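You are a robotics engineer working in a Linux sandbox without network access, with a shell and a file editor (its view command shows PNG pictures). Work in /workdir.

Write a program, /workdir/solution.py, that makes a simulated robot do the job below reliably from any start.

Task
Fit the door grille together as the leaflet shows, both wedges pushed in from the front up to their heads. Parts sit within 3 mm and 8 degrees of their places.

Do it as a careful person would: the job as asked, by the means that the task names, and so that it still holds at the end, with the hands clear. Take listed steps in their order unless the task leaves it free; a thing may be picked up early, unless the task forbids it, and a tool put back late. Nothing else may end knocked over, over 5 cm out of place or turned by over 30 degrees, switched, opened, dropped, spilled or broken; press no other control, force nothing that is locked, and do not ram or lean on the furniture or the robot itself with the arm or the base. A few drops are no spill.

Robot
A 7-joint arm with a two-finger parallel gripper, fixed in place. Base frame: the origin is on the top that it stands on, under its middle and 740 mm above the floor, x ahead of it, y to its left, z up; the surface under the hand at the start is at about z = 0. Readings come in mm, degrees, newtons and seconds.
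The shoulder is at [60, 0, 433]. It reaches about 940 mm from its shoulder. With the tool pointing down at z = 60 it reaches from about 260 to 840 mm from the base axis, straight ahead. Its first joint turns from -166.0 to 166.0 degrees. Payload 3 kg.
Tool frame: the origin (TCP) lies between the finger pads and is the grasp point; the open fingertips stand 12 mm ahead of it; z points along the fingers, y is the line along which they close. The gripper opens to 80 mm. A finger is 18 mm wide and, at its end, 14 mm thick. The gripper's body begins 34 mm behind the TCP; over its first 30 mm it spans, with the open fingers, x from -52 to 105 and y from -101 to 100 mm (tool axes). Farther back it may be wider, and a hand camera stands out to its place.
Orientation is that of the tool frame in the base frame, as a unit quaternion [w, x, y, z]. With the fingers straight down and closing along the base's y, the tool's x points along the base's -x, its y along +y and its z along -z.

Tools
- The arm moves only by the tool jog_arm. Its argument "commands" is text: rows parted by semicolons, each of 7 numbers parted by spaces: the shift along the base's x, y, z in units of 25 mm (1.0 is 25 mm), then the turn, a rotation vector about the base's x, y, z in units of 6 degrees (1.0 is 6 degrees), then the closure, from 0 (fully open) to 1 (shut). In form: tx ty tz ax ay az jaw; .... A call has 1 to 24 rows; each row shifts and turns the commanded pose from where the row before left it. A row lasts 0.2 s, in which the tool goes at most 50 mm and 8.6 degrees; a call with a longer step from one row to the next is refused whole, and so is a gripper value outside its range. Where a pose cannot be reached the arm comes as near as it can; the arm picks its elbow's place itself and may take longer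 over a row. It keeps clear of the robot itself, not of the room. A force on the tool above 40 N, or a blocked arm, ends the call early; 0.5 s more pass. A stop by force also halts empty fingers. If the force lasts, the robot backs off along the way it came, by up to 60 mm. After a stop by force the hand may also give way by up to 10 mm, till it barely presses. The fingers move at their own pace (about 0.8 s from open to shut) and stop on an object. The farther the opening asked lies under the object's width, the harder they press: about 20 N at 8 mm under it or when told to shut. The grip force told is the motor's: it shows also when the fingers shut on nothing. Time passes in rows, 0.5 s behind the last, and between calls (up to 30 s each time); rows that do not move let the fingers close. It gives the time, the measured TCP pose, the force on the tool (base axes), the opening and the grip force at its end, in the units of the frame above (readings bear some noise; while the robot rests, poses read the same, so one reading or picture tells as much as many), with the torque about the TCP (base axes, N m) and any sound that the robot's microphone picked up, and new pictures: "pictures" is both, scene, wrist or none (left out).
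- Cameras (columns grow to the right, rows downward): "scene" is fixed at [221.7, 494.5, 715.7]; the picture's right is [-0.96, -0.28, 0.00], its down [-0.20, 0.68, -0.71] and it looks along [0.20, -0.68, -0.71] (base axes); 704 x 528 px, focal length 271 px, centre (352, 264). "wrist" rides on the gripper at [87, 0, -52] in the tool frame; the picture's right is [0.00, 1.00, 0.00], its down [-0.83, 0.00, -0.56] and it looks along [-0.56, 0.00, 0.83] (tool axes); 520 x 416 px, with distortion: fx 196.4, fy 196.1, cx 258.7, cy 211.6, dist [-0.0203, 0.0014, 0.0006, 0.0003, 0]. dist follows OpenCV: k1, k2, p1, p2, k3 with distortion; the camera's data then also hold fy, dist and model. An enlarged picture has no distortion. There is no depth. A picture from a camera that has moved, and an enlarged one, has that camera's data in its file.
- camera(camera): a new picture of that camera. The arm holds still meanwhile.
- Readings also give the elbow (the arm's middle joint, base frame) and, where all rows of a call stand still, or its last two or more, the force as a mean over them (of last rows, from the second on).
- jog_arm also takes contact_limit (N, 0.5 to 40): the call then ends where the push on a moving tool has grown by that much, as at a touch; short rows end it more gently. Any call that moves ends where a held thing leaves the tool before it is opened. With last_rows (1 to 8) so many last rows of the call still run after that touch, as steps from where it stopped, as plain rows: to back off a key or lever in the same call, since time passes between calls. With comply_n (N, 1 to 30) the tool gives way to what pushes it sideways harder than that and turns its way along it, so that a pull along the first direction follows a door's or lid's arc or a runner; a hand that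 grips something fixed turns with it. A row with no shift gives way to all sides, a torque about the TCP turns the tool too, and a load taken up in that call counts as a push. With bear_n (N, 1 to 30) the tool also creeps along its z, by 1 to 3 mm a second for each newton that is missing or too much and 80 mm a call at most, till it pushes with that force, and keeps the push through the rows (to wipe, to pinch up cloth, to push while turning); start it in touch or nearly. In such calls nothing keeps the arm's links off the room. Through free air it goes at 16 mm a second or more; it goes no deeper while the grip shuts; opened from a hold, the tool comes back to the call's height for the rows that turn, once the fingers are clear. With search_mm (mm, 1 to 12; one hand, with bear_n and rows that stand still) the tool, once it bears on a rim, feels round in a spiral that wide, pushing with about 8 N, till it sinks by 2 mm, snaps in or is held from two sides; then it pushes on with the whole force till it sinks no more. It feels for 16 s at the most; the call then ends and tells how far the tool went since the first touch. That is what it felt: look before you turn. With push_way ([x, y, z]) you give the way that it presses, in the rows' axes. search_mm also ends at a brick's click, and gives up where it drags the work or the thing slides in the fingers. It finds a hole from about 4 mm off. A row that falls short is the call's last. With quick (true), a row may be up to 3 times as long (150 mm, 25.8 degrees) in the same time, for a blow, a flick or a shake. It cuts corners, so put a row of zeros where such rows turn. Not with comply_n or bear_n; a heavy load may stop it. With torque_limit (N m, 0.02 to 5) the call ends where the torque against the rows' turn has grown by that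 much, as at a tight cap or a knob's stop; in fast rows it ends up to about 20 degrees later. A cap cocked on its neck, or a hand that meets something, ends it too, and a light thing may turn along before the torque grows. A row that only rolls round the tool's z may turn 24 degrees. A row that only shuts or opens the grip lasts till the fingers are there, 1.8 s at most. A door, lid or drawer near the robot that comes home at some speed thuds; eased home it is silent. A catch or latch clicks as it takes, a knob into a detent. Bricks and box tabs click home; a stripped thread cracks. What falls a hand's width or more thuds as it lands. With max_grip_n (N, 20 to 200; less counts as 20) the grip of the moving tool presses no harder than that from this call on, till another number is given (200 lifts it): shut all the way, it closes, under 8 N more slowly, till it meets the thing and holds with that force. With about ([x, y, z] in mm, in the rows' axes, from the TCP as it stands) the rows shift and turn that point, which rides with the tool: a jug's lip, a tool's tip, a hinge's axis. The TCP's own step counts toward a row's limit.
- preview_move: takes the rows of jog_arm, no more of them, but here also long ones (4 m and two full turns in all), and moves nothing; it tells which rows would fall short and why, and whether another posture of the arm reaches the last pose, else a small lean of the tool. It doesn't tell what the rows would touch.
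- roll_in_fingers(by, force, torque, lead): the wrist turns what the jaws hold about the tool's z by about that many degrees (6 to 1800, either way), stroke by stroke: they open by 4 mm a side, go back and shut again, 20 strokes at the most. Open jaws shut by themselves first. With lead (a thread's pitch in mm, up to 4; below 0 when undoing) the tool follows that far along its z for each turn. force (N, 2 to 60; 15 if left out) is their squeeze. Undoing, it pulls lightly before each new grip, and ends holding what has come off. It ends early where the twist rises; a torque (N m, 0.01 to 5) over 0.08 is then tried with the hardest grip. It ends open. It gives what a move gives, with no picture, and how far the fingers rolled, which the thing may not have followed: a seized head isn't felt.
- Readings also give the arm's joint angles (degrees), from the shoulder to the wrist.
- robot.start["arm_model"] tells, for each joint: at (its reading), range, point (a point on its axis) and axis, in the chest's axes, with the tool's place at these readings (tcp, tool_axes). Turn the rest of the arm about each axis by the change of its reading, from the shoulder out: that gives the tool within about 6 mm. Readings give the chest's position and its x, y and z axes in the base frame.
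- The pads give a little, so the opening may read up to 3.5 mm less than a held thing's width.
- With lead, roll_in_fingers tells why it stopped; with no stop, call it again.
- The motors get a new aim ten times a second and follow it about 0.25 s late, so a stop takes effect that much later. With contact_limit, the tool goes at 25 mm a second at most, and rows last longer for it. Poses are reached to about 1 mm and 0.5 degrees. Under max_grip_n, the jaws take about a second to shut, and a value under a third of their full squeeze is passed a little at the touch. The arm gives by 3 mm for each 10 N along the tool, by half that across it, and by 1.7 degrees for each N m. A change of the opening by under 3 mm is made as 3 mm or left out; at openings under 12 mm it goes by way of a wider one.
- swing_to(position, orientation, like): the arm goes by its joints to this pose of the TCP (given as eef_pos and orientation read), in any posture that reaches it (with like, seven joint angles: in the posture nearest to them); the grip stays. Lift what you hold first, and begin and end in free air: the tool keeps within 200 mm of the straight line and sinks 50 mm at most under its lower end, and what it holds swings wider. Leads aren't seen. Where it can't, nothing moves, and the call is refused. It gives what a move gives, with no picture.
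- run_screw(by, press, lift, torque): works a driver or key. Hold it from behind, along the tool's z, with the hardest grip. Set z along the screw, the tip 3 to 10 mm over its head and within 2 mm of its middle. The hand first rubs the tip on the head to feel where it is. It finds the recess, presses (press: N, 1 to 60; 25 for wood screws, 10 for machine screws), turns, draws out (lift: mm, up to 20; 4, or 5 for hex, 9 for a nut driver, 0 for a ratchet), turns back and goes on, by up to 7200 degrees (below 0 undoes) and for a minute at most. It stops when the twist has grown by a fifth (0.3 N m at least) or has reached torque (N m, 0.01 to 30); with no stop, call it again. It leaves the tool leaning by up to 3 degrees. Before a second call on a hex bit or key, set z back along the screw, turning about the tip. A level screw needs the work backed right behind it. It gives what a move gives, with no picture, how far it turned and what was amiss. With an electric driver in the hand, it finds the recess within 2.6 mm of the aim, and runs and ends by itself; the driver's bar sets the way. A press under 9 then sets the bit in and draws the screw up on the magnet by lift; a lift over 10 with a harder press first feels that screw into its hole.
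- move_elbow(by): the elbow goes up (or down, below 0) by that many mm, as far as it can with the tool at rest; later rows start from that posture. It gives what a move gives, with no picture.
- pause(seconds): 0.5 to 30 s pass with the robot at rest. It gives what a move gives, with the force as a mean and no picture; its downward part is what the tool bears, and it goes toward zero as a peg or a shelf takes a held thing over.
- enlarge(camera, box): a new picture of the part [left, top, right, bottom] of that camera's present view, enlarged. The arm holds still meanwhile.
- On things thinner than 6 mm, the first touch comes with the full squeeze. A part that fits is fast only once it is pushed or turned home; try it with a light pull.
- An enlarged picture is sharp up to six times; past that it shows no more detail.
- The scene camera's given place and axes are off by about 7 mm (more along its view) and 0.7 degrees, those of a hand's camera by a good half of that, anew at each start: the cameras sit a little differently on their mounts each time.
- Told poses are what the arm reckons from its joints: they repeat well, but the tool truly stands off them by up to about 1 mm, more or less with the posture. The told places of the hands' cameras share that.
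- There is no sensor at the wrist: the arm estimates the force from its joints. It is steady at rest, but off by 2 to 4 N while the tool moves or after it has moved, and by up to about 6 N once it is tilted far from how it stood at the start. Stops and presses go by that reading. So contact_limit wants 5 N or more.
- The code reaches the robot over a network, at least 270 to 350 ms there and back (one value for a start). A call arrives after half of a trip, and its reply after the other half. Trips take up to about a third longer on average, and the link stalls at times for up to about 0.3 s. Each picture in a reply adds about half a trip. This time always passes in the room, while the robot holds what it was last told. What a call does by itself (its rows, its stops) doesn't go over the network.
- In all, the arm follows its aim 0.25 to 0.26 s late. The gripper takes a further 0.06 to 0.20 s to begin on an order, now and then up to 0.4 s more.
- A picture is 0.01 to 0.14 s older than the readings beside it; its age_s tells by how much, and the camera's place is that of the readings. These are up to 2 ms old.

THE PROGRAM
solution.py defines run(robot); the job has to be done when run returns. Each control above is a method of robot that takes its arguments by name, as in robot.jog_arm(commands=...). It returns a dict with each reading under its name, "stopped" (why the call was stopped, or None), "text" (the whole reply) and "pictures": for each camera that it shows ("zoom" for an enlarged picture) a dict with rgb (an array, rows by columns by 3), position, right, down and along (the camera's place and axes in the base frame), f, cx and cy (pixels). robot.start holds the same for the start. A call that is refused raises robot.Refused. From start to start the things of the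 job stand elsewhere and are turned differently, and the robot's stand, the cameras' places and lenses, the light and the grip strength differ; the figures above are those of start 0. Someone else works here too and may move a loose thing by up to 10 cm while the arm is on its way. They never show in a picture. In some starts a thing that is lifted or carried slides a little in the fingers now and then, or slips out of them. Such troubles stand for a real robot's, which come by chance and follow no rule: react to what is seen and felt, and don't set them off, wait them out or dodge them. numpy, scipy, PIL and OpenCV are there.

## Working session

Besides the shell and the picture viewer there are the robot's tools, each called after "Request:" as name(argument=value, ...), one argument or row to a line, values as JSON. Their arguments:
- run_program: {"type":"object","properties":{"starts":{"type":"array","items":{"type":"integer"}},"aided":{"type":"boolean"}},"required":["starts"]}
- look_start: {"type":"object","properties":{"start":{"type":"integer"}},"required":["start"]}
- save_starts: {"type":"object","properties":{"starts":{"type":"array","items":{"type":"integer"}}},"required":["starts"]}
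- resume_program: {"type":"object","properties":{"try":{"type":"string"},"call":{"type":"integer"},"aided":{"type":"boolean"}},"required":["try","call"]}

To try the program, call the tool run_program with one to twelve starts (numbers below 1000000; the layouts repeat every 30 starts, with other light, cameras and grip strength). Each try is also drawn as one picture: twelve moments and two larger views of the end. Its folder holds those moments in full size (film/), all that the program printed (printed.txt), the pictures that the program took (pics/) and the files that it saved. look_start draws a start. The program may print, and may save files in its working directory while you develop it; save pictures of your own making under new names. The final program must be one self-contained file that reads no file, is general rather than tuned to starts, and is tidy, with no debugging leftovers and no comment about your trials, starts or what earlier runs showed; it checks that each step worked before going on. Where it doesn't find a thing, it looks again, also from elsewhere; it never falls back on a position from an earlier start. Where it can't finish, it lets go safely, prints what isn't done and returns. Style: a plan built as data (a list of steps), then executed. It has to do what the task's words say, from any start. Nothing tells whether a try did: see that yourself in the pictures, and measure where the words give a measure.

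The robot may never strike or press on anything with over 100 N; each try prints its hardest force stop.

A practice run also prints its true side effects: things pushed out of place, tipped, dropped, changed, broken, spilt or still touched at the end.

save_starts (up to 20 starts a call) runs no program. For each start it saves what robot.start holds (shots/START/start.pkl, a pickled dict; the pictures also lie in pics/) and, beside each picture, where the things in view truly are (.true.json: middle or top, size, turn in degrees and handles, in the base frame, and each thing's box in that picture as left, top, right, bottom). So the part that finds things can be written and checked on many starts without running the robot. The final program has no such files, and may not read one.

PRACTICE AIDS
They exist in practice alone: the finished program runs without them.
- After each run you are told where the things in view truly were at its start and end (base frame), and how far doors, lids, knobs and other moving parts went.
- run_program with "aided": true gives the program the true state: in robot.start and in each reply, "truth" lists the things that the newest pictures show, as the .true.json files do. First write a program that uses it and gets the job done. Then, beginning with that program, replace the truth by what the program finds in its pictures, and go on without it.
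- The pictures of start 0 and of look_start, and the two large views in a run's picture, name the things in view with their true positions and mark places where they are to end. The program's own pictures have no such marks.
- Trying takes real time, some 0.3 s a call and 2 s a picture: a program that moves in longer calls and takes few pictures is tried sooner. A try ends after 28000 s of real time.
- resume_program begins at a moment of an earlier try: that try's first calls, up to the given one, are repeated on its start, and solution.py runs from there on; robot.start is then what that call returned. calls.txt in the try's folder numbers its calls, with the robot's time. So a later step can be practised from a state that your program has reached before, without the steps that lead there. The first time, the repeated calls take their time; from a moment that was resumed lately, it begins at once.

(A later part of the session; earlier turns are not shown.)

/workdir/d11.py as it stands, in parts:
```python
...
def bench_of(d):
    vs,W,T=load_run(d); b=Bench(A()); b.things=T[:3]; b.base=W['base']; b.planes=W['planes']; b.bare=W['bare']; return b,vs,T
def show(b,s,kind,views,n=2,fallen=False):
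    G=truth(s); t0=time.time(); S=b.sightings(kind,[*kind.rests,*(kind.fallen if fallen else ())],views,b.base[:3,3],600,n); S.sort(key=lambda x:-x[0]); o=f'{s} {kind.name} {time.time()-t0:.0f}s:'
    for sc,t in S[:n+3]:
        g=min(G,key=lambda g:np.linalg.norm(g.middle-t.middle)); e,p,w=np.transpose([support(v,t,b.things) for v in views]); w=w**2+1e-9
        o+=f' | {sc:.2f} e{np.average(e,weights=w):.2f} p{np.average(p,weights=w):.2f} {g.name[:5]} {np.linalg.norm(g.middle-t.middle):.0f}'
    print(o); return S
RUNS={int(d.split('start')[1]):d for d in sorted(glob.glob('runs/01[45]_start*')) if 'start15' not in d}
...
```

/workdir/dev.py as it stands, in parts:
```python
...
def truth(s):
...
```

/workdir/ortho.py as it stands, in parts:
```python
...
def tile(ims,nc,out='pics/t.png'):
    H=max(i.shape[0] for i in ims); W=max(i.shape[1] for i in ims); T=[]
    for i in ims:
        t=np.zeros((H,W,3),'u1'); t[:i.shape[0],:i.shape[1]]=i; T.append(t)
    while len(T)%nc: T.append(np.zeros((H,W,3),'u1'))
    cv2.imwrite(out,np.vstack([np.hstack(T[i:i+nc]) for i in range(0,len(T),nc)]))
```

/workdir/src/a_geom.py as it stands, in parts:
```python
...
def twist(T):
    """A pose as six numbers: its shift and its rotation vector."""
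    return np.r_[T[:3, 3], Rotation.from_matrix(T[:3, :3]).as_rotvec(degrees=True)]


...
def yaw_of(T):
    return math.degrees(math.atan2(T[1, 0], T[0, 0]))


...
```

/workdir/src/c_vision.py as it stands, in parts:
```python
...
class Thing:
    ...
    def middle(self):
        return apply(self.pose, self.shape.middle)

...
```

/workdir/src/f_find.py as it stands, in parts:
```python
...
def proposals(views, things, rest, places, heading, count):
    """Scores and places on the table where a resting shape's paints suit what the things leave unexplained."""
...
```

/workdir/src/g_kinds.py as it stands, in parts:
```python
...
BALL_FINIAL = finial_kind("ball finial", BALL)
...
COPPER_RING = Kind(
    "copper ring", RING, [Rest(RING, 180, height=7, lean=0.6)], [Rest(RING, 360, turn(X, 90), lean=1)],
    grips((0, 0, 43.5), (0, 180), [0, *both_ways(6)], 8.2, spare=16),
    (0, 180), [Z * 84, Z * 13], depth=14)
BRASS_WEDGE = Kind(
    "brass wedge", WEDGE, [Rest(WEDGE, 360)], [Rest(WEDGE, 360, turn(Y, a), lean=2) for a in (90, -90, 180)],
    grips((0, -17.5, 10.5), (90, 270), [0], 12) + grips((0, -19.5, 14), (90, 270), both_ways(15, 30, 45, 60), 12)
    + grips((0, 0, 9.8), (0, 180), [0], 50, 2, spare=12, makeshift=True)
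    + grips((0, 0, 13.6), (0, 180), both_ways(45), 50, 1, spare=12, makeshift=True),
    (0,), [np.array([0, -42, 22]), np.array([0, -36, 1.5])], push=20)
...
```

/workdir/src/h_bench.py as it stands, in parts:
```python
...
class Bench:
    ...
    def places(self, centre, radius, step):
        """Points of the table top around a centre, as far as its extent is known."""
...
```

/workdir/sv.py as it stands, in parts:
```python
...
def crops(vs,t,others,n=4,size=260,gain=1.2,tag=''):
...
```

```bash
cd /workdir && cat src/f_find.py src/g_kinds.py
```

```text
# ---------------------------------------------------------------------------
# Finding things anywhere in a picture
# ---------------------------------------------------------------------------

HOPS = [shift(*3 * sign * axis) for axis in (X, Y) for sign in (1, -1)]


class Rest:
    """A way in which a shape may stand or lie, at some height over the table.

    period is the turn about the vertical after which it looks the same, lean how far it may be tilted."""

    def __init__(self, shape, period, rotation=np.eye(4), height=0.0, lean=0.1):
        corners = apply(rotation, shape.corners)
        self.shape, self.period, self.height, self.lean = shape, period, height, lean
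        self.pose = shift(*-(corners.min(0) + corners.max(0))[:2] / 2, height - corners[:, 2].min()) @ rotation
        self.span = np.linalg.norm(apply(self.pose, shape.corners)[:, :2], axis=1).max()
        self.step = float(np.clip(self.span / 25, 2.5, 8))

    def thing(self, name, place):
        """The shape resting at a place on the table, free to slide and turn there."""
        slack = (5, 5, 0.1 + self.lean / 2, self.lean, self.lean, 10 if self.period else 0)
        return Thing(name, self.shape, place @ self.pose, slack, inv(self.pose))

    @cached_property
    def marks(self):
        """Points of the shape that show from above, their paints, and points just beside it."""
        skin = self.shape.skin
        upward = skin[:, 1] @ self.pose[2, :3]
        shows = upward > -0.2
        for _, planes in self.shape.pieces:
            shows &= (skin.sum(1) @ planes[:, :3].T + planes[:, 3]).max(1) > 0
        weight = np.cumsum(shows * (upward + 0.5))
        chosen = np.searchsorted(weight, np.linspace(0.005, 0.995, 80) * weight[-1])
        corners = apply(self.pose, self.shape.corners)
        hull = corners[ConvexHull(corners[:, :2]).vertices]
        way = np.r_[0, np.cumsum(np.linalg.norm((np.roll(hull, -1, 0) - hull)[:, :2], axis=1))]
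        at = np.linspace(0, way[-1], 36, endpoint=False)
        rim = np.transpose([np.interp(at, way[:-1], column, period=way[-1]) for column in hull.T])
        outward = unit(np.cross(np.roll(rim, -1, 0) - np.roll(rim, 1, 0), Z))
        return apply(self.pose, skin[chosen, 0]), self.shape.paint[chosen], rim + (1.5 + 1.2 * self.step) * outward


def grid(centre, radius, step):
    """Points on a level disc."""
    offsets = np.mgrid[-radius:radius + 1:step, -radius:radius + 1:step, 0:1].reshape(3, -1).T
    return centre + offsets[np.linalg.norm(offsets, axis=1) <= radius]


def commonest_colours(view, points):
    """Up to three colours that cover the most of these points."""
    pixels = view.project(points)[0]
    u, v = pixels[view.shows(pixels)].round().astype(int).T
    colours, found = view.colours[v, u], []
    while len(found) < 3 and len(colours) > 20:
        distance = (((colours[:, None] - colours[::4]) / (0.15, 0.015, 0.02)) ** 2).sum(2)
        alike = distance[:, (distance < 1).sum(0).argmax()] < 5
        found.append(np.median(colours[alike], 0))
        colours = colours[~alike]
    return found


def proposals(views, things, rest, places, heading, count):
    """Scores and places on the table where a resting shape's paints suit what the things leave unexplained."""
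    points, paints, beside = rest.marks
    main = np.bincount(paints).argmax()
    masks = [view.unexplained(things) for view in views]
    probes = points[paints == main]
    probes = probes[np.argsort(np.linalg.norm(probes[:, :2], axis=1))[:2]]
    probes = np.concatenate([apply(turn(Z, yaw), probes) for yaw in range(0, 360, 90)])
    seen, suits = np.zeros((2, len(views), len(places)))
    for k, (view, mask) in enumerate(zip(views, masks)):
        near = view.shows(view.project(places + Z * probes[0, 2])[0], -40)
        at = view.index(places[near, None] + probes)
        seen[k, near], suits[k, near] = mask[at].max(1), (view.paints[main] * mask)[at].max(1)
    keep = suits.sum(0) > 0.35 * seen.sum(0)
    places, seen = places[keep], seen[:, keep] > 0
    turns = math.ceil(math.radians(rest.period) * rest.span / (2 * rest.step)) or 1
    yaws = heading + np.linspace(0, rest.period, turns, endpoint=False)
    sums = np.zeros((4, len(places), turns))
    for view, mask, near in zip(views, masks, seen):
        inside, outside = view.paints * mask, (0.25 * view.paints[TABLE] - 0.5 * view.paints[main]) * mask
        for k, yaw in enumerate(yaws):
            on, off = (view.index(places[near, None] + apply(turn(Z, yaw), p)) for p in (points, beside))
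            sums[:, near, k] += [values.mean(1) for values in (inside[(paints, *on)], mask[on], outside[off], mask[off])]
    scores = sums[0] / (sums[1] + 0.15) + sums[2] / (sums[3] + 0.15)
    best, found = scores.max(1), []
    while len(found) < count and best.max(initial=0) > 0.25:
        i = best.argmax()
        found.append((best[i], shift(*places[i]) @ turn(Z, yaws[scores[i].argmax()])))
        best[np.linalg.norm(places - places[i], axis=1) < 6 + 1.5 * rest.step] = 0
    return found


def support(view, thing, others):
    """How well a picture bears out a thing's edges and its paints (0 to 1), and how much of it shows."""
    every = 1 + len(thing.shape.skin) // 500
    skin, paints = thing.shape.skin[::every], thing.shape.paint[::every]
    points = apply(thing.pose, skin[:, 0])
    pixels = view.project(points)[0]
    if not view.shows(pixels).any():
        return 0.0, 0.0, 0.0
    facing = (unit(view.pose[:3, 3] - points) * (skin[:, 1] @ thing.pose[:3, :3].T)).sum(1).clip(0)
    facing *= ~view.hidden(points, [thing])
    seen = facing * view.shows(pixels) * ~view.hidden(points, others)
    edges, directions, rim = view.contour(thing, others, 3.0)
    if rim.sum() < 6 or not seen.any():
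        return 0.0, 0.0, 0.0
    edges = apply(thing.pose, edges[rim])
    edge_pixels, normals = view.across(edges, directions[rim] @ thing.pose[:3, :3].T)
    reach = np.maximum(1.3 * view.f[0] / view.project(edges)[1], 1.8)
    offset, strength = view.nearest_edges(edge_pixels, normals, reach)
    borne = strength * np.maximum(1 - (offset / reach) ** 2, 0)
    facing_each_way = (normals @ circle(2, 0, n=24)[:12, :2].T) ** 4
    weakest = ((borne @ facing_each_way + 2 * borne.mean()) / (facing_each_way.sum(0) + 2)).min()
    return ((borne.mean() + weakest) / 2,
            np.average(view.paints[(paints, *view.index(points))], weights=seen), seen.sum() / facing.sum())


def verdict(thing, views, others):
    """How well several pictures bear a thing out (0 to 1); None if too little of it shows."""
    edges, paints, seen = np.transpose([support(view, thing, others) for view in views])
    return np.average(edges * paints, weights=seen ** 2) if seen.max() > 0.4 else None


def settle(thing, views, others, reach, hops=()):
    """Fits a thing, also from starts some hops aside (in the axes of its pivot); returns the best verdict."""
    def attempt(pose, reaches):
        trial = replace(thing, pose=pose)
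        fit([trial], views, others, reaches=reaches)
        return verdict(trial, views, others) or 0.0, trial.pose

    score, thing.pose = attempt(thing.pose, np.geomspace(reach, 1, 5))
    for _ in range(3):
        trials = [attempt(thing.pose @ thing.pivot @ hop @ inv(thing.pivot), (2, 1.4, 1)) for hop in hops]
        better, pose = max(trials, key=lambda trial: trial[0], default=(0, None))
        if better < score + 0.01:
            break
        score, thing.pose = better, pose
    return score


def overlaps(thing, other):
    """Whether a good part of a thing lies inside another."""
    if np.linalg.norm(thing.middle - other.middle) > sum(np.linalg.norm(np.ptp(t.shape.bounds, axis=0)) / 2
                                                        for t in (thing, other)):
        return False
    points = apply(inv(other.pose), thing.cloud)
    inside = [(points @ planes[:, :3].T + planes[:, 3]).max(1) < 0.5 for _, planes in other.shape.pieces]
    return np.any(inside, 0).mean() > 0.25


# ---------------------------------------------------------------------------
# The kinds of parts, how to hold them, and the plan
# ---------------------------------------------------------------------------

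@dataclass(eq=False)
class Grip:
    """The tool's pose in a part's frame. A makeshift grip serves only to set the part down elsewhere."""
    pose: np.ndarray
    width: float
    cost: float = 0.0
    spare: float = 14.0
    makeshift: bool = False

    @property
    def opening(self):
        return self.width + self.spare


def grips(pad, yaws, tilts, width, cost=0.0, axes=np.eye(4), **how):
    """Grips with the pads' middle at a point, closing level at these yaws, tilted about the closing line."""
    return [Grip(shift(*pad) @ axes @ turn(Z, yaw) @ turn(Y, tilt) @ DOWN @ shift(z=-3.5), width,
                 cost + abs(tilt) / 20, **how) for yaw in yaws for tilt in tilts]


def both_ways(*values):
    return [sign * value for value in values for sign in (1, -1)]


@dataclass(eq=False)
class Kind:
    """rests: the usual ways to be found; fallen: the ways to lie after a fall."""
    name: str
    shape: Shape
    rests: list
    fallen: list = ()
    grips: list = ()
    turns: tuple = (0,)         # turns about its own z that suit its seat
    entries: tuple = ()         # shifts off its seat at which it is checked on its way in
    push: float = 10.0          # newtons to press it home with
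    depth: float = 8.0          # how far it has to rise to come out of its holder
    drop: float = 0.0           # how far it slides down to its seat by itself


ROUND = range(0, 360, 15)


def picket_kind(name, shape, turns):
    holds = (grips((0, 0, 156.5), ROUND, [0, *both_ways(10, 20, 30)], 10, spare=16)
             + grips((0, 0, 114), ROUND, both_ways(45, 60, 75, 90), 10, 2))
    return Kind(name, shape, [Rest(shape, 0, height=8, lean=0.6)], [Rest(shape, 360, turn(Y, 90), lean=2)], holds,
                turns, [Z * 48, Z * 28], depth=28)


def rail_kind(name, shape, width, hover, drop):
    holds = (grips((0, 0, 7.5), (0, 180), [0], width, spare=12) + grips((0, 0, 9.8), (0, 180), [0], width, 1, spare=12)
             + grips((0, 0, 13), (0, 180), both_ways(10), width, 2, spare=12))
    for roll in both_ways(15, 25, 35, 45, 55):
        across = width * math.cos(math.radians(roll)) + RAIL * abs(math.sin(math.radians(roll)))
        holds += grips(np.array([0, 0, RAIL / 2]) + apply(turn(X, roll), Z * 1.5), (0, 180), [0], across, 2,
                       turn(X, roll), makeshift=True)
    rests = [Rest(shape, 180, height=12), Rest(shape, 360, turn(X, 40), lean=5)]
    return Kind(name, shape, rests, [Rest(shape, 180)], holds, (0, 180), [Z * (hover + 16), Z * hover], drop=drop)


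def finial_kind(name, shape):
    holds = (grips((0, 0, 10.5), ROUND, [0], 19) + grips((0, 0, 13.8), ROUND, both_ways(15, 30, 45, 60), 19)
             + grips((0, 0, 9.5), ROUND, both_ways(45, 60, 75, 90), 19, 1))
    return Kind(name, shape, [Rest(shape, 0)], [Rest(shape, 360, turn(Y, 90), lean=3)], holds, ROUND,
                [Z * 40, Z * 21])


TWISTED_PICKET = picket_kind("twisted picket", TWISTED, (0, 90, 180, 270))
BEADED_PICKET = picket_kind("beaded picket", BEADED, ROUND)
SLOTTED_RAIL = rail_kind("slotted rail", SLOTTED, 24, POST_TOP - LEDGE + 5, 35)
CAP_RAIL = rail_kind("cap rail", CAP, 28, POST_TOP - SHOULDER + 5, 0)
BALL_FINIAL = finial_kind("ball finial", BALL)
BUD_FINIAL = finial_kind("bud finial", BUD)
COPPER_RING = Kind(
    "copper ring", RING, [Rest(RING, 180, height=7, lean=0.6)], [Rest(RING, 360, turn(X, 90), lean=1)],
    grips((0, 0, 43.5), (0, 180), [0, *both_ways(6)], 8.2, spare=16),
    (0, 180), [Z * 84, Z * 13], depth=14)
BRASS_WEDGE = Kind(
    "brass wedge", WEDGE, [Rest(WEDGE, 360)], [Rest(WEDGE, 360, turn(Y, a), lean=2) for a in (90, -90, 180)],
    grips((0, -17.5, 10.5), (90, 270), [0], 12) + grips((0, -19.5, 14), (90, 270), both_ways(15, 30, 45, 60), 12)
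    + grips((0, 0, 9.8), (0, 180), [0], 50, 2, spare=12, makeshift=True)
    + grips((0, 0, 13.6), (0, 180), both_ways(45), 50, 1, spare=12, makeshift=True),
    (0,), [np.array([0, -42, 22]), np.array([0, -36, 1.5])], push=20)

GRILLE_FRAME = Kind("frame", FRAME, [Rest(FRAME, 180)])
LEAFLET_STAND = Kind("leaflet", LEAFLET, [Rest(LEAFLET, 360)])
HOLDERS = [Kind("picket rack", RACK, [Rest(RACK, 180)]), Kind("ring tray", TRAY, [Rest(TRAY, 180)]),
           Kind("rail rest", REST, [Rest(REST, 180)])]


@dataclass(eq=False)
class Step:
    """One part goes to a seat, given in the frame of the thing that takes it."""
    what: str
    kind: Kind
    onto: Kind
    seat: tuple


TOP = SHOULDER + RAIL
PLAN = [
    Step("left twisted picket", TWISTED_PICKET, GRILLE_FRAME, (-PITCH, 0, BAR - 22)),
    Step("right twisted picket", TWISTED_PICKET, GRILLE_FRAME, (PITCH, 0, BAR - 22)),
    Step("beaded picket", BEADED_PICKET, GRILLE_FRAME, (0, 0, BAR - 22)),
    Step("slotted rail", SLOTTED_RAIL, GRILLE_FRAME, (0, 0, LEDGE)),
    *(Step(f"copper ring {k + 1}", COPPER_RING, SLOTTED_RAIL, ((k - 1.5) * PITCH, 0, 1)) for k in range(4)),
    Step("cap rail", CAP_RAIL, GRILLE_FRAME, (0, 0, SHOULDER)),
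    Step("left wedge", BRASS_WEDGE, GRILLE_FRAME, (-POST, 1.35, TOP)),
    Step("right wedge", BRASS_WEDGE, GRILLE_FRAME, (POST, 1.35, TOP)),
    Step("left ball finial", BALL_FINIAL, GRILLE_FRAME, (-PITCH, 0, TOP)),
    Step("right ball finial", BALL_FINIAL, GRILLE_FRAME, (PITCH, 0, TOP)),
    Step("bud finial", BUD_FINIAL, GRILLE_FRAME, (0, 0, TOP)),
]
```

```bash
cd /workdir && cat src/h_bench.py
```

```text
# ---------------------------------------------------------------------------
# The bench: what stands where, and how to get about between it all
# ---------------------------------------------------------------------------

FOUND, STILL_THERE = 0.26, 0.17             # verdicts that a new find and a known thing have to reach
REACH = 880


class Bench:
    def __init__(self, arm):
        self.arm = arm
        self.things = [Thing("stand", STAND, np.eye(4))]
        self.loose = []                     # those of the things that are parts still to be fitted
        self.held = None                    # the part in the fingers, in the tool frame
        self.base = np.eye(4)               # the table under the frame, with -y to the front
        self.planes = [(0, 0, 1, -280)]     # until the bench is known, the hand stays high
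        self.cells = grid(np.zeros(3), REACH, 10)
        self.bare = np.zeros(len(self.cells), bool)

    def named(self, name):
        return [thing for thing in self.things if thing.name == name]

    def without(self, *left_out):
        return [thing for thing in self.things if thing not in left_out]

    def forget(self, thing):
        self.things, self.loose = self.without(thing), [part for part in self.loose if part is not thing]

    def room(self, things=None):
        clouds = [thing.cloud for thing in (self.things if things is None else things)]
        return Room(self.arm.chain, np.concatenate(clouds), self.planes)

    # -- getting about --

    def climbs(self, room, pose, joints=None):
        """Ever longer ways from a pose up into free air, each with the posture at its end."""
        way, opening = [pose], self.arm.opening
        least = np.minimum(Room.LEAST, room.gaps(pose, opening, self.held) - 0.5)
        joints = self.arm.chain.solve(pose, joints)
        if joints is not None:
            yield way, joints
        for _ in range(8):
            out = (way[-1][:3, 3] - self.arm.chain.points[0]) * (1, 1, 0)
            ease = unit(out) * np.sign(480 - np.linalg.norm(out))
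            for step in (Z * 45, -way[-1][:3, 2] * 45, (Z + ease) * 35, ease * 45):
                higher = shift(*step) @ way[-1]
                if room.toll([way[-1], higher][joints is None:], opening, self.held, least, joints) < 8:
                    break
            else:
                return
            way, joints = [*way, higher], self.arm.chain.solve(higher, joints)
            yield way, joints

    def route(self, goal):
        """A way up, the posture to swing to and a way down to a goal; None if there is none."""
        arm, room = self.arm, self.room()
        if room.toll([goal], arm.opening, self.held) == math.inf:
            return None
        if ((apart(arm.aim, goal) < (120, 20)).all()
                and room.toll([arm.aim, goal], arm.opening, self.held, np.full(3, 8), arm.joints) < 3):
            return [goal], None, []
        ends = product(self.climbs(room, arm.aim, arm.joints), self.climbs(room, goal))
        for (up, first), (down, last) in sorted(ends, key=lambda pair: len(pair[0][0]) + len(pair[1][0])):
            if room.swing_is_free(first, last, arm.opening, self.held):
                return up[1:], last, down[::-1]
        return None

    def follow(self, route):
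        up, joints, down = route
        if not (self.arm.line(*up) and (joints is None or self.arm.swing(down[0], joints))
                and self.arm.line(*(down[1:] or down))):
            raise Setback("the arm was stopped on its way")

    def travel(self, goal):
        route = self.route(goal)
        if route is None:
            raise Setback("there is no free way")
        self.follow(route)

    # -- looking --

    def look_at(self, points, bearing=90.0, slant=25.0, distance=420.0):
        """A picture of some points, as nearly as can be along a bearing (90: from the front) and a slant."""
        arm, middle = self.arm, (points.min(0) + points.max(0)) / 2
        sight = apply(turn(Z, yaw_of(self.base) + bearing) @ turn(Y, -slant), -Z)
        poses = [arm.facing(middle, distance + more, yaw_of(self.base) + yaw, tilt)
                 for yaw in range(0, 360, 45) for tilt in (-6, 9, 22, 34, 48, 62) for more in (0, 90)]
        room, costs = self.room(), []
        for pose in poses:
            arm.lens.told = pose @ arm.camera
            blocked = arm.lens.hidden(points[::1 + len(points) // 40] + Z, self.named("stand") + self.named("leaflet"))
            costs.append(angle(arm.lens.told[:3, 2], sight) + 0.3 * angle(pose[:3, 2], -Z) + 60 * blocked.mean()
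                         + np.linalg.norm(arm.lens.told[:3, 3] - middle) / 12)
        for k in np.argsort(costs)[:60]:
            route = self.route(poses[k]) if room.toll([poses[k]], arm.opening, self.held) < 1 else None
            if route is not None:
                self.follow(route)
                return arm.view(points)
        return arm.view(points)

    def note_bare_table(self, view):
        self.bare |= (view.paints[TABLE] * view.unexplained(self.things))[view.index(self.cells)] > 0.5
        for plane in self.planes[1:]:
            self.bare &= self.cells @ plane[:3] + plane[3] > 0

    def places(self, centre, radius, step):
        """Points of the table top around a centre, as far as its extent is known."""
        places = grid(np.r_[centre[:2], self.base[2, 3]], radius, step)
        if not self.bare.any():
            return places
        bare = self.cells[self.bare, :2]
        solid = cKDTree(bare).query_ball_point(bare, 25, return_length=True) > 18
        sides = ConvexHull(bare[solid]).equations
        return places[(places[:, :2] @ sides[:, :2].T + sides[:, 2]).max(1) < 20]

    def sightings(self, kind, rests, views, centre, radius, count):
        """Things of a kind that these pictures may show, each with its score."""
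        rough = []
        for rest in rests:
            places = self.places(centre, radius, rest.step)
            for paint, place in proposals(views, self.things, rest, places, yaw_of(self.base), 2 * count + 3):
                thing = rest.thing(kind.name, place)
                showing = [view for view in views if support(view, thing, self.things)[2] > 0.3]
                if showing and not any(overlaps(thing, other) for other in self.things):
                    weight = min(paint, 1) ** 0.5
                    rough.append((weight * settle(thing, showing, self.things, 1.6 * rest.step), weight, thing, showing))
        rough.sort(key=lambda entry: -entry[0])
        return [(weight * settle(thing, showing, self.things, 1.5, HOPS), thing)
                for score, weight, thing, showing in rough[:count + 2] if score > 0.05]

    def find(self, wanted, views, centre, radius, fallen=False, least=FOUND):
        """Adds to the things the best sightings of the kinds listed, one for each entry; returns them."""
        sightings = [(score, kind, thing) for kind in dict.fromkeys(wanted) for score, thing in self.sightings(
            kind, [*kind.rests, *(kind.fallen if fallen else ())], views, centre, radius, wanted.count(kind))]
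        wanted, found = list(wanted), []
        for score, kind, thing in sorted(sightings, key=lambda sighting: -sighting[0]):
            if score > least and kind in wanted and not any(
                    overlaps(thing, other) or overlaps(other, thing) for other in self.things):
                wanted.remove(kind)
                self.things.append(thing)
                found.append(thing)
        return found

    def find_parts(self, wanted, views, centre, radius, fallen=False):
        """Finds parts, the long ones before those that could be taken for a piece of them."""
        for long in (True, False):
            kinds = [kind for kind in wanted if (np.ptp(kind.shape.bounds, axis=0).max() > 100) == long]
            self.loose += self.find(kinds, views, centre, radius, fallen)

    # -- getting to know the bench --

    def find_frame(self):
        arm = self.arm
        shoulder = arm.chain.points[0] * (1, 1, 0)
        above = shift(*shoulder) @ turn(Z, yaw_of(np.c_[arm.pose[:3, 3] - shoulder])) @ shift(380, 0, 520)
        for yaw, tilt in ((0, 15), (50, 5), (-50, 5), (0, -15)):
            self.travel(above @ turn(Z, yaw) @ turn(Y, tilt) @ DOWN)
            picture = arm.view()
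            for colour in commonest_colours(picture, grid(arm.pose[:3, 3] * (0.7, 0.7, 0), 350, 12)):
                arm.mount.table_colour = colour
                picture.__dict__.pop("paints", None)
                found = self.find([GRILLE_FRAME], [picture], np.zeros(3), REACH - 150, least=0.22)
                if found:
                    return found[0], picture
        raise Setback("the frame of the grille is not to be seen")

    def calibrate(self, frame):
        """Measures the frame and the wrist camera's mount together, from several sides."""
        self.base = frame.pose
        views = [self.look_at(frame.corners, bearing, slant, 340) for bearing, slant in
                 ((0, 30), (90, 20), (180, 25), (270, 25))]
        frame.slack = (10, 10, 1, 0.3, 0.3, 3)
        fit([frame], views, mounts=[self.arm.mount], reaches=(12, 10, 8, 8, 6, 6, 4, 4, 3, 2, 2, 1.5, 1, 1, 0.7, 0.7))
        if (verdict(frame, views, []) or 0) < 0.4:
            self.forget(frame)
            raise Setback("the frame could not be measured")
        self.base = shift(*frame.pose[:3, 3]) @ turn(Z, yaw_of(frame.pose))
        self.cells[:, 2] = self.base[2, 3]

    def find_front(self, frame):
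        """Finds the leaflet, which stands behind the grille, and turns the frame's axes to suit."""
        views = []
        for bearing in (0, 180, 90, 270):
            views.append(self.look_at(grid(self.base[:3, 3], 480, 60), bearing, 10, 520))
            for leaflet in self.find([LEAFLET_STAND], views, self.base[:3, 3], 450):
                if (leaflet.middle - frame.middle) @ self.base[:3, 1] < 0:
                    frame.pose, self.base = frame.pose @ turn(Z, 180), self.base @ turn(Z, 180)
                back = self.base[:3, 1]
                self.planes = [(0, 0, 1, -self.base[2, 3]), np.r_[-back, (leaflet.corners @ back).max() + 20]]
                return views
        raise Setback("the leaflet is not to be seen")

    def patches(self):
        """Squares that cover the table within reach, in rows along the grille."""
        local = apply(inv(self.base), self.cells[self.bare])
        square = np.floor(local[:, :2] / 280 + (0.5, 0.9)).astype(int)
        keys, counts = np.unique(square, axis=0, return_counts=True)
        keys = sorted(keys[counts > 90], key=lambda key: (key[1], key[0] * (-1) ** abs(key[1])))
        return [apply(self.base @ shift(*(key - (0, 0.4)) * 280), rect(330, 330, 0)) for key in keys]

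    def survey(self, wanted, bearing, fallen):
        views = [self.look_at(patch, bearing) for patch in self.patches()]
        for view in views:
            self.note_bare_table(view)
        self.find_parts(wanted, views, self.base[:3, 3], 600, fallen)
        return views

    def explore(self, wanted):
        frame, overview = self.find_frame()
        self.calibrate(frame)
        for view in (overview, *self.find_front(frame)):
            self.note_bare_table(view)
        views = self.survey(wanted, 90, False)
        self.find(HOLDERS, views, self.base[:3, 3], 600, least=0.1)
```

View /workdir/start0/pics/000_scene.png

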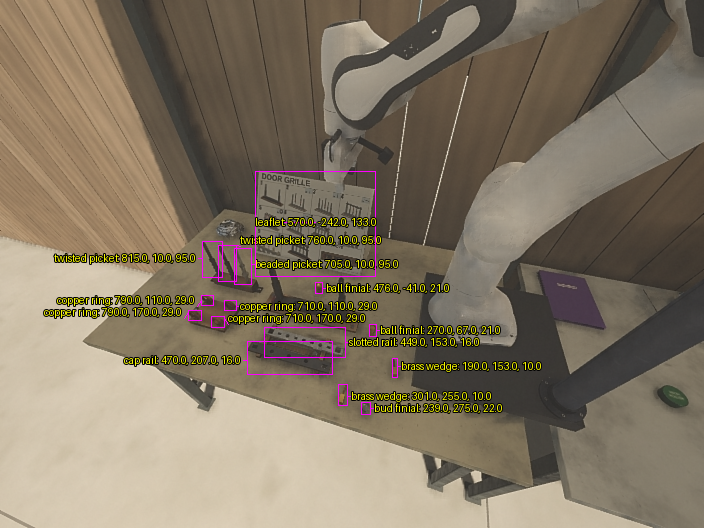

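```bash
cd /workdir && cat dev.py sv.py d11.py d13.py exp4.py ortho.py; ls runs; ls shots | head -40
```

```text
import json,glob,sys,pickle,time,os
for _f in sorted(glob.glob('/workdir/src/*.py')): exec(compile(open(_f).read(),_f,'exec'))
from ortho import load,tile,ortho
np.set_printoptions(precision=2,suppress=True,linewidth=180)
def overlay(view,things,gain=1.5,sc=1,spacing=3,others=(),col=(0,255,0)):
    im=np.clip(255*(view.rgb[:,:,::-1]/255.*gain)**0.8,0,255).astype('u1')
    im=cv2.resize(im,None,fx=sc,fy=sc,interpolation=cv2.INTER_CUBIC)
    for t in things:
        P,D,r=view.contour(t,[o for o in (*things,*others) if o is not t],spacing/sc)
        px=(view.project(apply(t.pose,P))[0]+0.5)*sc-0.5
        for p in px: im[int(round(p[1])),int(round(p[0]))]=col
    return im
def label(im,s):
    cv2.putText(im,str(s),(5,18),0,0.55,(0,255,255),1); return im
SH={'twisted picket':TWISTED,'beaded picket':BEADED,'slotted rail':SLOTTED,'cap rail':CAP,'copper ring':RING,'brass wedge':WEDGE,'ball finial':BALL,'bud finial':BUD,'leaflet':LEAFLET}
def truth(s):
    T=json.load(open(f'/workdir/shots/{s%30}/pics/000_scene.true.json'))['things']
    out=[]
    for t in T:
        if t['name'] in SH:
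            sh=SH[t['name']]; p=shift(*t['centre'][:2],t['centre'][2]-sh.bounds[1,2]/2)@turn(Z,t['yaw'])
            if t['name']=='slotted rail' and t['tilt']>20: p=shift(*t['centre'])@turn(Z,t['yaw'])@turn(X,-t['tilt'])@shift(z=-4)
            out.append(Thing(t['name'],sh,p))
    b=[t for t in out if t.name=='beaded picket'][0]; F=shift(z=-8)@b.pose@shift(235,-35)
    return [Thing('frame',FRAME,F),Thing('rack',RACK,F@shift(-290,35)),Thing('tray',TRAY,F@shift(-280,-95)),Thing('rest',REST,F@shift(0,-131))]+out
DATA={int(d.split('start')[1]):d for d in glob.glob('/workdir/runs/01[12]_start*')}
def views_of(s,mount):
    d=DATA[s]; log,F=pickle.load(open(d+'/log.pkl','rb')); out=[]
    for f in sorted(glob.glob(d+'/pics/*.png')):
        if '000_' in f: continue
        v=View(load(f),mount); v.name=os.path.basename(f)[:-4]
        k=min(range(len(log)),key=lambda i:np.abs(log[i][1]-v.told).sum()+1e-6*i)
        v.tool=log[k][0]; v.width=log[k][3]; v.hand=[Thing('hand',hand_shape(v.width),v.tool)]; out.append(v)
    return out
from dev import *
SHP=dict(SH,frame=FRAME,stand=STAND,**{'picket rack':RACK,'ring tray':TRAY,'rail rest':REST})
def load_run(d):
    log,W=pickle.load(open(d+'/log.pkl','rb')); M=Mount((4,4,4,.5,.5,.5),W['mount'],W['colour']); vs=[]
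    fs=[f for f in sorted(glob.glob(d+'/pics/*.png')) if '/000_' not in f]
    for f,l in zip(fs,log):
        v=View(load(f),M); v.name=os.path.basename(f)[:-4]; v.tool=l[0]; v.hand=[Thing('hand',hand_shape(l[3]),l[0])]; vs.append(v)
    return vs,W,[Thing(n,SHP[n],p) for n,p in W['things']]
def compare(s,T):
    out=[]; G=truth(s); al={'rack':'picket rack','tray':'ring tray','rest':'rail rest'}
    for g in G:
        c=[t for t in T if t.name==al.get(g.name,g.name)]
        t=min(c,key=lambda t:np.linalg.norm(t.middle-g.middle)) if c else None
        d=np.linalg.norm(t.middle-g.middle) if c else 999
        if d>4.5 or (g.name=='brass wedge' and apart(t.pose,g.pose)[1]>5): out.append(f'{g.name} {d:.0f}')
    return out
def crops(vs,t,others,n=4,size=260,gain=1.2,tag=''):
    out=[]
    for v in sorted(vs,key=lambda v:-support(v,t,others)[2]*v.f[0]/v.project(t.middle)[1])[:n]:
        px=v.project(t.corners)[0]; c=(px.min(0)+px.max(0))/2; h=np.ptp(px,axis=0).max()/2*1.15+6; sc=size/2/h
        M=np.array([[sc,0,size/2-sc*c[0]],[0,sc,size/2-sc*c[1]]]); im=cv2.warpAffine(np.clip(255*(v.rgb[:,:,::-1]/255.*gain)**0.8,0,255).astype('u1'),M,(size,size),flags=cv2.INTER_CUBIC)
        P,D,r=v.contour(t,others,4/sc)
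        for p in v.project(apply(t.pose,P))[0]@M[:,:2].T+M[:,2]:
            if 0<=p.min() and p.max()<size-1: im[int(round(p[1])),int(round(p[0]))]=(0,255,0)
        out.append(label(im,f'{tag} {v.name[:3]} '+' '.join('%.2f'%x for x in support(v,t,others))))
    return out
if __name__=='__main__':
    d=sys.argv[1]; s=int(d.split('start')[1]); vs,W,T=load_run(d); print(compare(s,T))
    tile([cv2.resize(label(overlay(v,T[1:],gain=1.2),v.name),None,fx=.75,fy=.75,interpolation=cv2.INTER_AREA) for v in vs],4)
from sv import *
class A: pass
def bench_of(d):
    vs,W,T=load_run(d); b=Bench(A()); b.things=T[:3]; b.base=W['base']; b.planes=W['planes']; b.bare=W['bare']; return b,vs,T
def show(b,s,kind,views,n=2,fallen=False):
    G=truth(s); t0=time.time(); S=b.sightings(kind,[*kind.rests,*(kind.fallen if fallen else ())],views,b.base[:3,3],600,n); S.sort(key=lambda x:-x[0]); o=f'{s} {kind.name} {time.time()-t0:.0f}s:'
    for sc,t in S[:n+3]:
        g=min(G,key=lambda g:np.linalg.norm(g.middle-t.middle)); e,p,w=np.transpose([support(v,t,b.things) for v in views]); w=w**2+1e-9
        o+=f' | {sc:.2f} e{np.average(e,weights=w):.2f} p{np.average(p,weights=w):.2f} {g.name[:5]} {np.linalg.norm(g.middle-t.middle):.0f}'
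    print(o); return S
RUNS={int(d.split('start')[1]):d for d in sorted(glob.glob('runs/01[45]_start*')) if 'start15' not in d}
if __name__=='__main__':
    for s,ks in ((7,[BUD_FINIAL,SLOTTED_RAIL]),(1,[TWISTED_PICKET,BEADED_PICKET]),(14,[TWISTED_PICKET,BUD_FINIAL,SLOTTED_RAIL]),(19,[BRASS_WEDGE,SLOTTED_RAIL]),(16,[CAP_RAIL,TWISTED_PICKET])):
        b,vs,T=bench_of(RUNS[s])
        for k in ks: show(b,s,k,vs[1:5]+vs[6:])
from d11 import *
for s in map(int,sys.argv[1:]):
    b,vs,T=bench_of(RUNS[s]); V=vs[1:5]+vs[6:]; G=truth(s); sight=b.sightings; log=[]
    def sg(kind,*a):
        r=sight(kind,*a); log.extend((sc,t) for sc,t in r); return r
    b.sightings=sg; t0=time.time()
    b.find_parts([p.kind for p in PLAN],V,b.base[:3,3],600); b.find(HOLDERS,V,b.base[:3,3],600,least=.1)
    acc={}; rej={}
    for sc,t in log:
        if t in b.things: acc.setdefault(t.name[:6],[]).append(sc)
        elif not any(overlaps(t,o) or overlaps(o,t) for o in b.things): rej[t.name[:6]]=max(rej.get(t.name[:6],0),sc)
    print(s,'%.0fs'%(time.time()-t0),compare(s,b.things),'\n   ',' '.join(f'{k} {min(v):.2f}/{rej.get(k,0):.2f}' for k,v in acc.items()),{k:round(v,2) for k,v in rej.items() if k not in acc},flush=True)

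def run(robot):
    import pickle,time
    np.set_printoptions(precision=2,suppress=True,linewidth=200)
    arm=Arm(robot); bench=Bench(arm); log=[]; v0=arm.view
    def view(p=None):
        v=v0(p); log.append((arm.pose,v.told,arm.joints,arm.width)); return v
    arm.view=view
    try: bench.explore([s.kind for s in PLAN])
    except Setback as e: print('SETBACK',e)
    finally:
        pickle.dump((log,dict(mount=arm.mount.pose,colour=arm.mount.table_colour,base=bench.base,things=[(t.name,t.pose) for t in bench.things],bare=bench.bare,planes=bench.planes)),open('log.pkl','wb'))
    print(len(bench.loose),'parts',[t.name for t in bench.things if t not in bench.loose],'cpu',round(time.process_time()))
import json,cv2,numpy as np,sys
def load(f):
    j=json.load(open(f[:-4]+'.json')); j['rgb']=cv2.imread(f)[:,:,::-1].copy(); return j
def proj(j,P):
    R=np.array([j['right'],j['down'],j['along']]); q=(P-np.array(j['position']))@R.T
    x,y=q[...,0]/q[...,2],q[...,1]/q[...,2]
    if 'dist' in j:
        k1,k2,p1,p2,k3=j['dist']; r2=x*x+y*y; s=1+k1*r2+k2*r2*r2
        x,y=x*s+2*p1*x*y+p2*(r2+2*x*x),y*s+p1*(r2+2*y*y)+2*p2*x*y
    return j['f']*x+j['cx'],j.get('fy',j['f'])*y+j['cy']
def ortho(f,ax,val,ra,rb,s=6,g=10,gain=1.6):
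    j=load(f) if isinstance(f,str) else f
    a=np.arange(ra[0],ra[1],1/s); b=np.arange(rb[1],rb[0],-1/s); A,B=np.meshgrid(a,b); V=np.full_like(A,val)
    P=np.stack({'z':(A,B,V),'y':(A,V,B),'x':(V,A,B)}[ax],-1)
    u,v=proj(j,P); im=cv2.remap(j['rgb'][:,:,::-1].copy(),u.astype('f4'),v.astype('f4'),cv2.INTER_CUBIC)
    im=np.clip(255*(im/255.*gain)**0.8,0,255).astype('u1'); o=im.copy()
    for x in np.arange(np.ceil(ra[0]/g)*g,ra[1],g):
        X=int(round((x-ra[0])*s)); cv2.line(o,(X,0),(X,len(b)),(0,255,0),1); 
    for y in np.arange(np.ceil(rb[0]/g)*g,rb[1],g):
        Y=int(round((rb[1]-y)*s)); cv2.line(o,(0,Y),(len(a),Y),(0,255,0),1)
    im=cv2.addWeighted(im,0.75,o,0.25,0)
    for x in np.arange(np.ceil(ra[0]/g)*g,ra[1],g): cv2.putText(im,str(int(x)),(int((x-ra[0])*s)+1,10),0,0.38,(0,255,255))
    for y in np.arange(np.ceil(rb[0]/g)*g,rb[1],g): cv2.putText(im,str(int(y)),(1,int((rb[1]-y)*s)-1),0,0.38,(0,255,255))
    return im
def tile(ims,nc,out='pics/t.png'):
    H=max(i.shape[0] for i in ims); W=max(i.shape[1] for i in ims); T=[]
    for i in ims:
        t=np.zeros((H,W,3),'u1'); t[:i.shape[0],:i.shape[1]]=i; T.append(t)
    while len(T)%nc: T.append(np.zeros((H,W,3),'u1'))
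    cv2.imwrite(out,np.vstack([np.hstack(T[i:i+nc]) for i in range(0,len(T),nc)]))
002_start0
003_start0
004_start0
005_start0
006_start0
007_start0
008_start0
009_start0
009_start3
009_start5
009_start8
011_start16
012_start0
012_start11
012_start12
012_start14
012_start15
012_start18
012_start2
012_start3
012_start4
012_start5
012_start7
012_start9
013_start0
013_start3
014_start7
015_start1
015_start10
015_start13
015_start14
015_start15
015_start16
015_start19
015_start6
0
1
10
11
12
13
14
15
16
17
18
19
2
3
4
5
6
7
8
9
```

```bash
cd /workdir && export OMP_NUM_THREADS=1 OPENBLAS_NUM_THREADS=1; cat > d14.py <<'EOF'
from d11 import *
import sys
for s in map(int,sys.argv[1:]):
    b,vs,T=bench_of(RUNS[s]); V=vs[1:5]+vs[6:]; G=truth(s)
    b.things+= [g for g in G if g.name in ('twisted picket','beaded picket','slotted rail','cap rail')]
    for k,n in ((BALL_FINIAL,2),(BRASS_WEDGE,2),(COPPER_RING,4)):
        rest=k.rests[0]; places=b.places(b.base[:3,3],600,rest.step)
        P=proposals(V,b.things,rest,places,yaw_of(b.base),14); o=f'{s} {k.name}:'
        for p,pl in P:
            g=min(G,key=lambda g:np.linalg.norm(g.middle[:2]-pl[:2,3])); o+=f' | {p:.2f} {g.name[:4]} {np.linalg.norm(g.middle[:2]-pl[:2,3]):.0f}'
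        print(o)
EOF
(python d14.py 7 13 > a.txt &  python d14.py 16 19 > b.txt; wait); cat a.txt b.txt
```

```text
7 ball finial: | 0.78 ball 2 | 0.53 bras 16 | 0.52 ball 3 | 0.50 bras 15 | 0.47 bras 10 | 0.44 ball 8 | 0.43 fram 27 | 0.43 ball 10 | 0.43 bras 30 | 0.37 ball 11 | 0.35 ball 12 | 0.34 bras 9 | 0.34 bras 23 | 0.34 fram 27
7 brass wedge: | 0.81 bras 1 | 0.75 bras 2 | 0.66 ball 13 | 0.65 bras 10 | 0.61 bras 30 | 0.60 bras 30 | 0.59 bras 11 | 0.59 bras 30 | 0.58 bras 23 | 0.58 ball 13 | 0.57 bras 10 | 0.57 bras 26 | 0.57 ball 14 | 0.57 bras 14
7 copper ring: | 0.63 copp 1 | 0.61 copp 3 | 0.60 copp 2 | 0.60 copp 1 | 0.48 copp 12 | 0.47 copp 13 | 0.44 copp 10 | 0.43 copp 9 | 0.43 copp 9 | 0.43 copp 18 | 0.42 copp 11 | 0.41 copp 19 | 0.41 copp 12 | 0.39 copp 12
13 ball finial: | 0.69 ball 1 | 0.61 ball 1 | 0.54 bras 26 | 0.48 bras 16 | 0.44 bras 19 | 0.40 ball 11 | 0.38 bras 6 | 0.38 ball 10 | 0.37 bras 12 | 0.37 bras 36 | 0.36 ball 10 | 0.35 ball 10 | 0.35 ball 11 | 0.34 ball 10
13 brass wedge: | 0.76 bras 6 | 0.75 bras 1 | 0.67 bras 4 | 0.62 bras 28 | 0.60 bras 11 | 0.59 bras 22 | 0.59 ball 13 | 0.58 ball 19 | 0.57 ball 17 | 0.57 ball 13 | 0.57 bras 32 | 0.57 ball 16 | 0.57 bras 18 | 0.57 bras 29
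13 copper ring: | 0.65 copp 1 | 0.60 copp 3 | 0.57 copp 4 | 0.55 copp 1 | 0.49 copp 11 | 0.45 copp 11 | 0.44 copp 11 | 0.43 copp 11 | 0.43 copp 11 | 0.42 copp 17 | 0.41 copp 15 | 0.40 copp 23 | 0.40 copp 20 | 0.39 copp 10
16 ball finial: | 0.63 ball 5 | 0.62 ball 2 | 0.49 bras 18 | 0.49 bras 20 | 0.43 ball 16 | 0.43 bras 9 | 0.40 bras 26 | 0.40 ball 13 | 0.39 ball 6 | 0.39 ball 8 | 0.37 bras 29 | 0.35 ball 7 | 0.33 bras 19 | 0.33 ball 12
16 brass wedge: | 0.59 bras 3 | 0.59 ball 17 | 0.59 bras 7 | 0.56 ball 16 | 0.53 bras 3 | 0.52 ball 7 | 0.51 bras 21 | 0.51 ball 8 | 0.50 ball 11 | 0.50 ball 16 | 0.50 bras 13 | 0.50 bras 30 | 0.50 bras 32 | 0.50 ball 13
16 copper ring: | 0.67 copp 2 | 0.64 copp 3 | 0.47 copp 8 | 0.47 copp 11 | 0.46 copp 3 | 0.46 copp 1 | 0.41 copp 11 | 0.40 copp 18 | 0.40 copp 11 | 0.39 copp 13 | 0.39 copp 23 | 0.37 copp 19 | 0.36 copp 18 | 0.36 copp 9
19 ball finial: | 0.69 ball 1 | 0.61 bras 15 | 0.54 ball 0 | 0.49 bras 14 | 0.47 ball 10 | 0.40 ball 9 | 0.38 bras 4 | 0.35 ball 10 | 0.35 bras 9 | 0.34 ball 10 | 0.31 bras 25 | 0.30 ball 10 | 0.30 bras 15 | 0.30 ball 11
19 brass wedge: | 0.70 bras 1 | 0.59 bras 21 | 0.57 bras 26 | 0.54 bras 9 | 0.53 ball 10 | 0.52 bras 32 | 0.50 ball 12 | 0.50 ball 10 | 0.49 ball 18 | 0.49 ball 9 | 0.48 bras 22 | 0.48 ball 9 | 0.48 bras 11 | 0.48 ball 15
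19 copper ring: | 0.62 copp 1 | 0.61 copp 2 | 0.60 copp 2 | 0.57 copp 1 | 0.46 copp 10 | 0.42 copp 10 | 0.40 copp 12 | 0.40 copp 14 | 0.40 copp 9 | 0.40 copp 21 | 0.40 leaf 177 | 0.40 copp 13 | 0.39 copp 10 | 0.38 copp 9
```

```bash
cd /workdir && export OMP_NUM_THREADS=1 OPENBLAS_NUM_THREADS=1; cat > d15.py <<'EOF'
from d11 import *
import sys
for s in map(int,sys.argv[1:]):
    b,vs,T=bench_of(RUNS[s]); V=vs[1:5]+vs[6:]; G=truth(s)
    b.things+= [g for g in G if g.name in ('twisted picket','beaded picket','slotted rail','cap rail')]
    for k,n in ((BALL_FINIAL,2),(BRASS_WEDGE,2),(COPPER_RING,4)): show(b,s,k,V,n)
EOF
(python d15.py 7 13 > a.txt &  python d15.py 16 19 > b.txt; wait); cat a.txt b.txt;  (python d13.py 7 13 > a.txt &  python d13.py 16 19 > b.txt; wait); cat a.txt b.txt
```

```text
7 ball finial 2s: | 0.44 e0.70 p0.70 ball  1 | 0.23 e0.52 p0.60 ball  1 | 0.09 e0.26 p0.47 brass 19 | 0.07 e0.21 p0.45 brass 19
7 brass wedge 2s: | 0.38 e0.57 p0.73 brass 2 | 0.37 e0.53 p0.77 brass 1 | 0.17 e0.35 p0.60 brass 31 | 0.13 e0.27 p0.57 ball  18
7 copper ring 1s: | 0.47 e0.71 p0.86 coppe 2 | 0.46 e0.66 p0.89 coppe 1 | 0.44 e0.64 p0.89 coppe 1 | 0.43 e0.59 p0.91 coppe 1 | 0.27 e0.49 p0.84 coppe 3 | 0.16 e0.33 p0.72 coppe 10
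13 ball finial 1s: | 0.37 e0.66 p0.67 ball  1 | 0.24 e0.49 p0.66 ball  1 | 0.14 e0.41 p0.49 brass 20 | 0.12 e0.36 p0.43 brass 28
13 brass wedge 1s: | 0.43 e0.69 p0.70 brass 1 | 0.41 e0.69 p0.70 brass 1 | 0.37 e0.61 p0.70 brass 1 | 0.13 e0.27 p0.60 brass 8
13 copper ring 1s: | 0.32 e0.45 p0.89 coppe 1 | 0.28 e0.40 p0.89 coppe 1 | 0.28 e0.42 p0.87 coppe 1 | 0.22 e0.41 p0.68 coppe 4 | 0.19 e0.40 p0.71 coppe 6 | 0.12 e0.28 p0.58 coppe 12
16 ball finial 2s: | 0.19 e0.52 p0.47 ball  12 | 0.16 e0.40 p0.53 ball  5 | 0.15 e0.35 p0.54 ball  8 | 0.08 e0.30 p0.38 brass 24
16 brass wedge 1s: | 0.21 e0.46 p0.54 brass 4 | 0.17 e0.35 p0.56 brass 5 | 0.14 e0.29 p0.51 ball  22 | 0.12 e0.29 p0.48 brass 7
16 copper ring 1s: | 0.36 e0.58 p0.71 coppe 2 | 0.34 e0.50 p0.78 coppe 2 | 0.20 e0.41 p0.71 coppe 3 | 0.20 e0.47 p0.60 coppe 3 | 0.19 e0.40 p0.70 coppe 4 | 0.08 e0.22 p0.54 coppe 9
19 ball finial 2s: | 0.28 e0.62 p0.55 ball  1 | 0.20 e0.58 p0.46 ball  1 | 0.16 e0.44 p0.44 brass 17 | 0.08 e0.26 p0.41 brass 15
19 brass wedge 1s: | 0.29 e0.54 p0.65 brass 1 | 0.29 e0.59 p0.64 brass 1 | 0.12 e0.32 p0.49 brass 24 | 0.10 e0.27 p0.48 brass 28
19 copper ring 1s: | 0.37 e0.56 p0.84 coppe 2 | 0.30 e0.45 p0.85 coppe 1 | 0.30 e0.46 p0.85 coppe 1 | 0.22 e0.39 p0.70 coppe 3 | 0.13 e0.37 p0.53 coppe 11 | 0.08 e0.26 p0.51 coppe 10
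7 24s ['ball finial 294'] 
    twiste 0.46/0.06 beaded 0.45/0.10 slotte 0.50/0.00 cap ra 0.54/0.00 copper 0.43/0.00 brass  0.37/0.00 ball f 0.44/0.23 bud fi 0.31/0.13 picket 0.27/0.00 ring t 0.32/0.00 rail r 0.25/0.00 {}
13 24s ['ball finial 122', 'beaded picket 999', 'copper ring 61'] 
    twiste 0.38/0.22 slotte 0.62/0.00 cap ra 0.49/0.00 copper 0.28/0.22 brass  0.37/0.00 ball f 0.37/0.24 bud fi 0.37/0.14 picket 0.26/0.00 ring t 0.22/0.00 rail r 0.20/0.00 {'beaded': np.float64(0.26)}
16 28s ['rack 5', 'tray 5', 'ball finial 999', 'ball finial 999', 'copper ring 79', 'copper ring 77', 'cap rail 5', 'brass wedge 999', 'brass wedge 999'] 
    twiste 0.43/0.00 beaded 0.39/0.00 slotte 0.56/0.00 cap ra 0.33/0.00 copper 0.34/0.20 bud fi 0.36/0.14 picket 0.23/0.00 ring t 0.23/0.00 rail r 0.19/0.00 {'brass ': np.float64(0.21), 'ball f': np.float64(0.19)}
19 27s ['tray 14', 'ball finial 453', 'copper ring 59', 'brass wedge 148', 'leaflet 29'] 
    twiste 0.44/0.00 beaded 0.41/0.00 slotte 0.49/0.00 cap ra 0.42/0.00 copper 0.30/0.22 brass  0.29/0.12 ball f 0.28/0.20 bud fi 0.35/0.12 picket 0.33/0.00 ring t 0.19/0.00 rail r 0.26/0.00 {}
```

```bash
cd /workdir && export OMP_NUM_THREADS=1 OPENBLAS_NUM_THREADS=1; cat > d16.py <<'EOF'
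from d11 import *
ims=[]
for s,k,i in ((7,BALL_FINIAL,1),(16,BALL_FINIAL,1),(16,BRASS_WEDGE,0),(13,COPPER_RING,1)):
    b,vs,T=bench_of(RUNS[s]); V=vs[1:5]+vs[6:]; G=truth(s)
    b.things+= [g for g in G if g.name in ('twisted picket','beaded picket','slotted rail','cap rail')]
    S=show(b,s,k,V,2); ims+=crops(V,S[i][1],b.things,n=6,size=220,tag=s); print(twist(V[0].mount.pose))
tile(ims,6)
EOF
python d16.py
```

```text
7 ball finial 2s: | 0.44 e0.70 p0.70 ball  1 | 0.23 e0.52 p0.60 ball  1 | 0.09 e0.26 p0.47 brass 19 | 0.07 e0.21 p0.45 brass 19
[-2.64  1.81  2.63  0.25 -0.07 -0.02]
16 ball finial 2s: | 0.19 e0.52 p0.47 ball  12 | 0.16 e0.40 p0.53 ball  5 | 0.15 e0.35 p0.54 ball  8 | 0.08 e0.30 p0.38 brass 24
[1.09 4.41 0.67 0.87 0.32 1.38]
16 brass wedge 2s: | 0.21 e0.46 p0.54 brass 4 | 0.17 e0.35 p0.56 brass 5 | 0.14 e0.29 p0.51 ball  22 | 0.12 e0.29 p0.48 brass 7
[1.09 4.41 0.67 0.87 0.32 1.38]
13 copper ring 1s: | 0.32 e0.45 p0.89 coppe 1 | 0.28 e0.40 p0.89 coppe 1 | 0.28 e0.42 p0.87 coppe 1 | 0.22 e0.41 p0.68 coppe 4
[ 1.73  1.15 -2.37  0.06  0.15  0.07]
```

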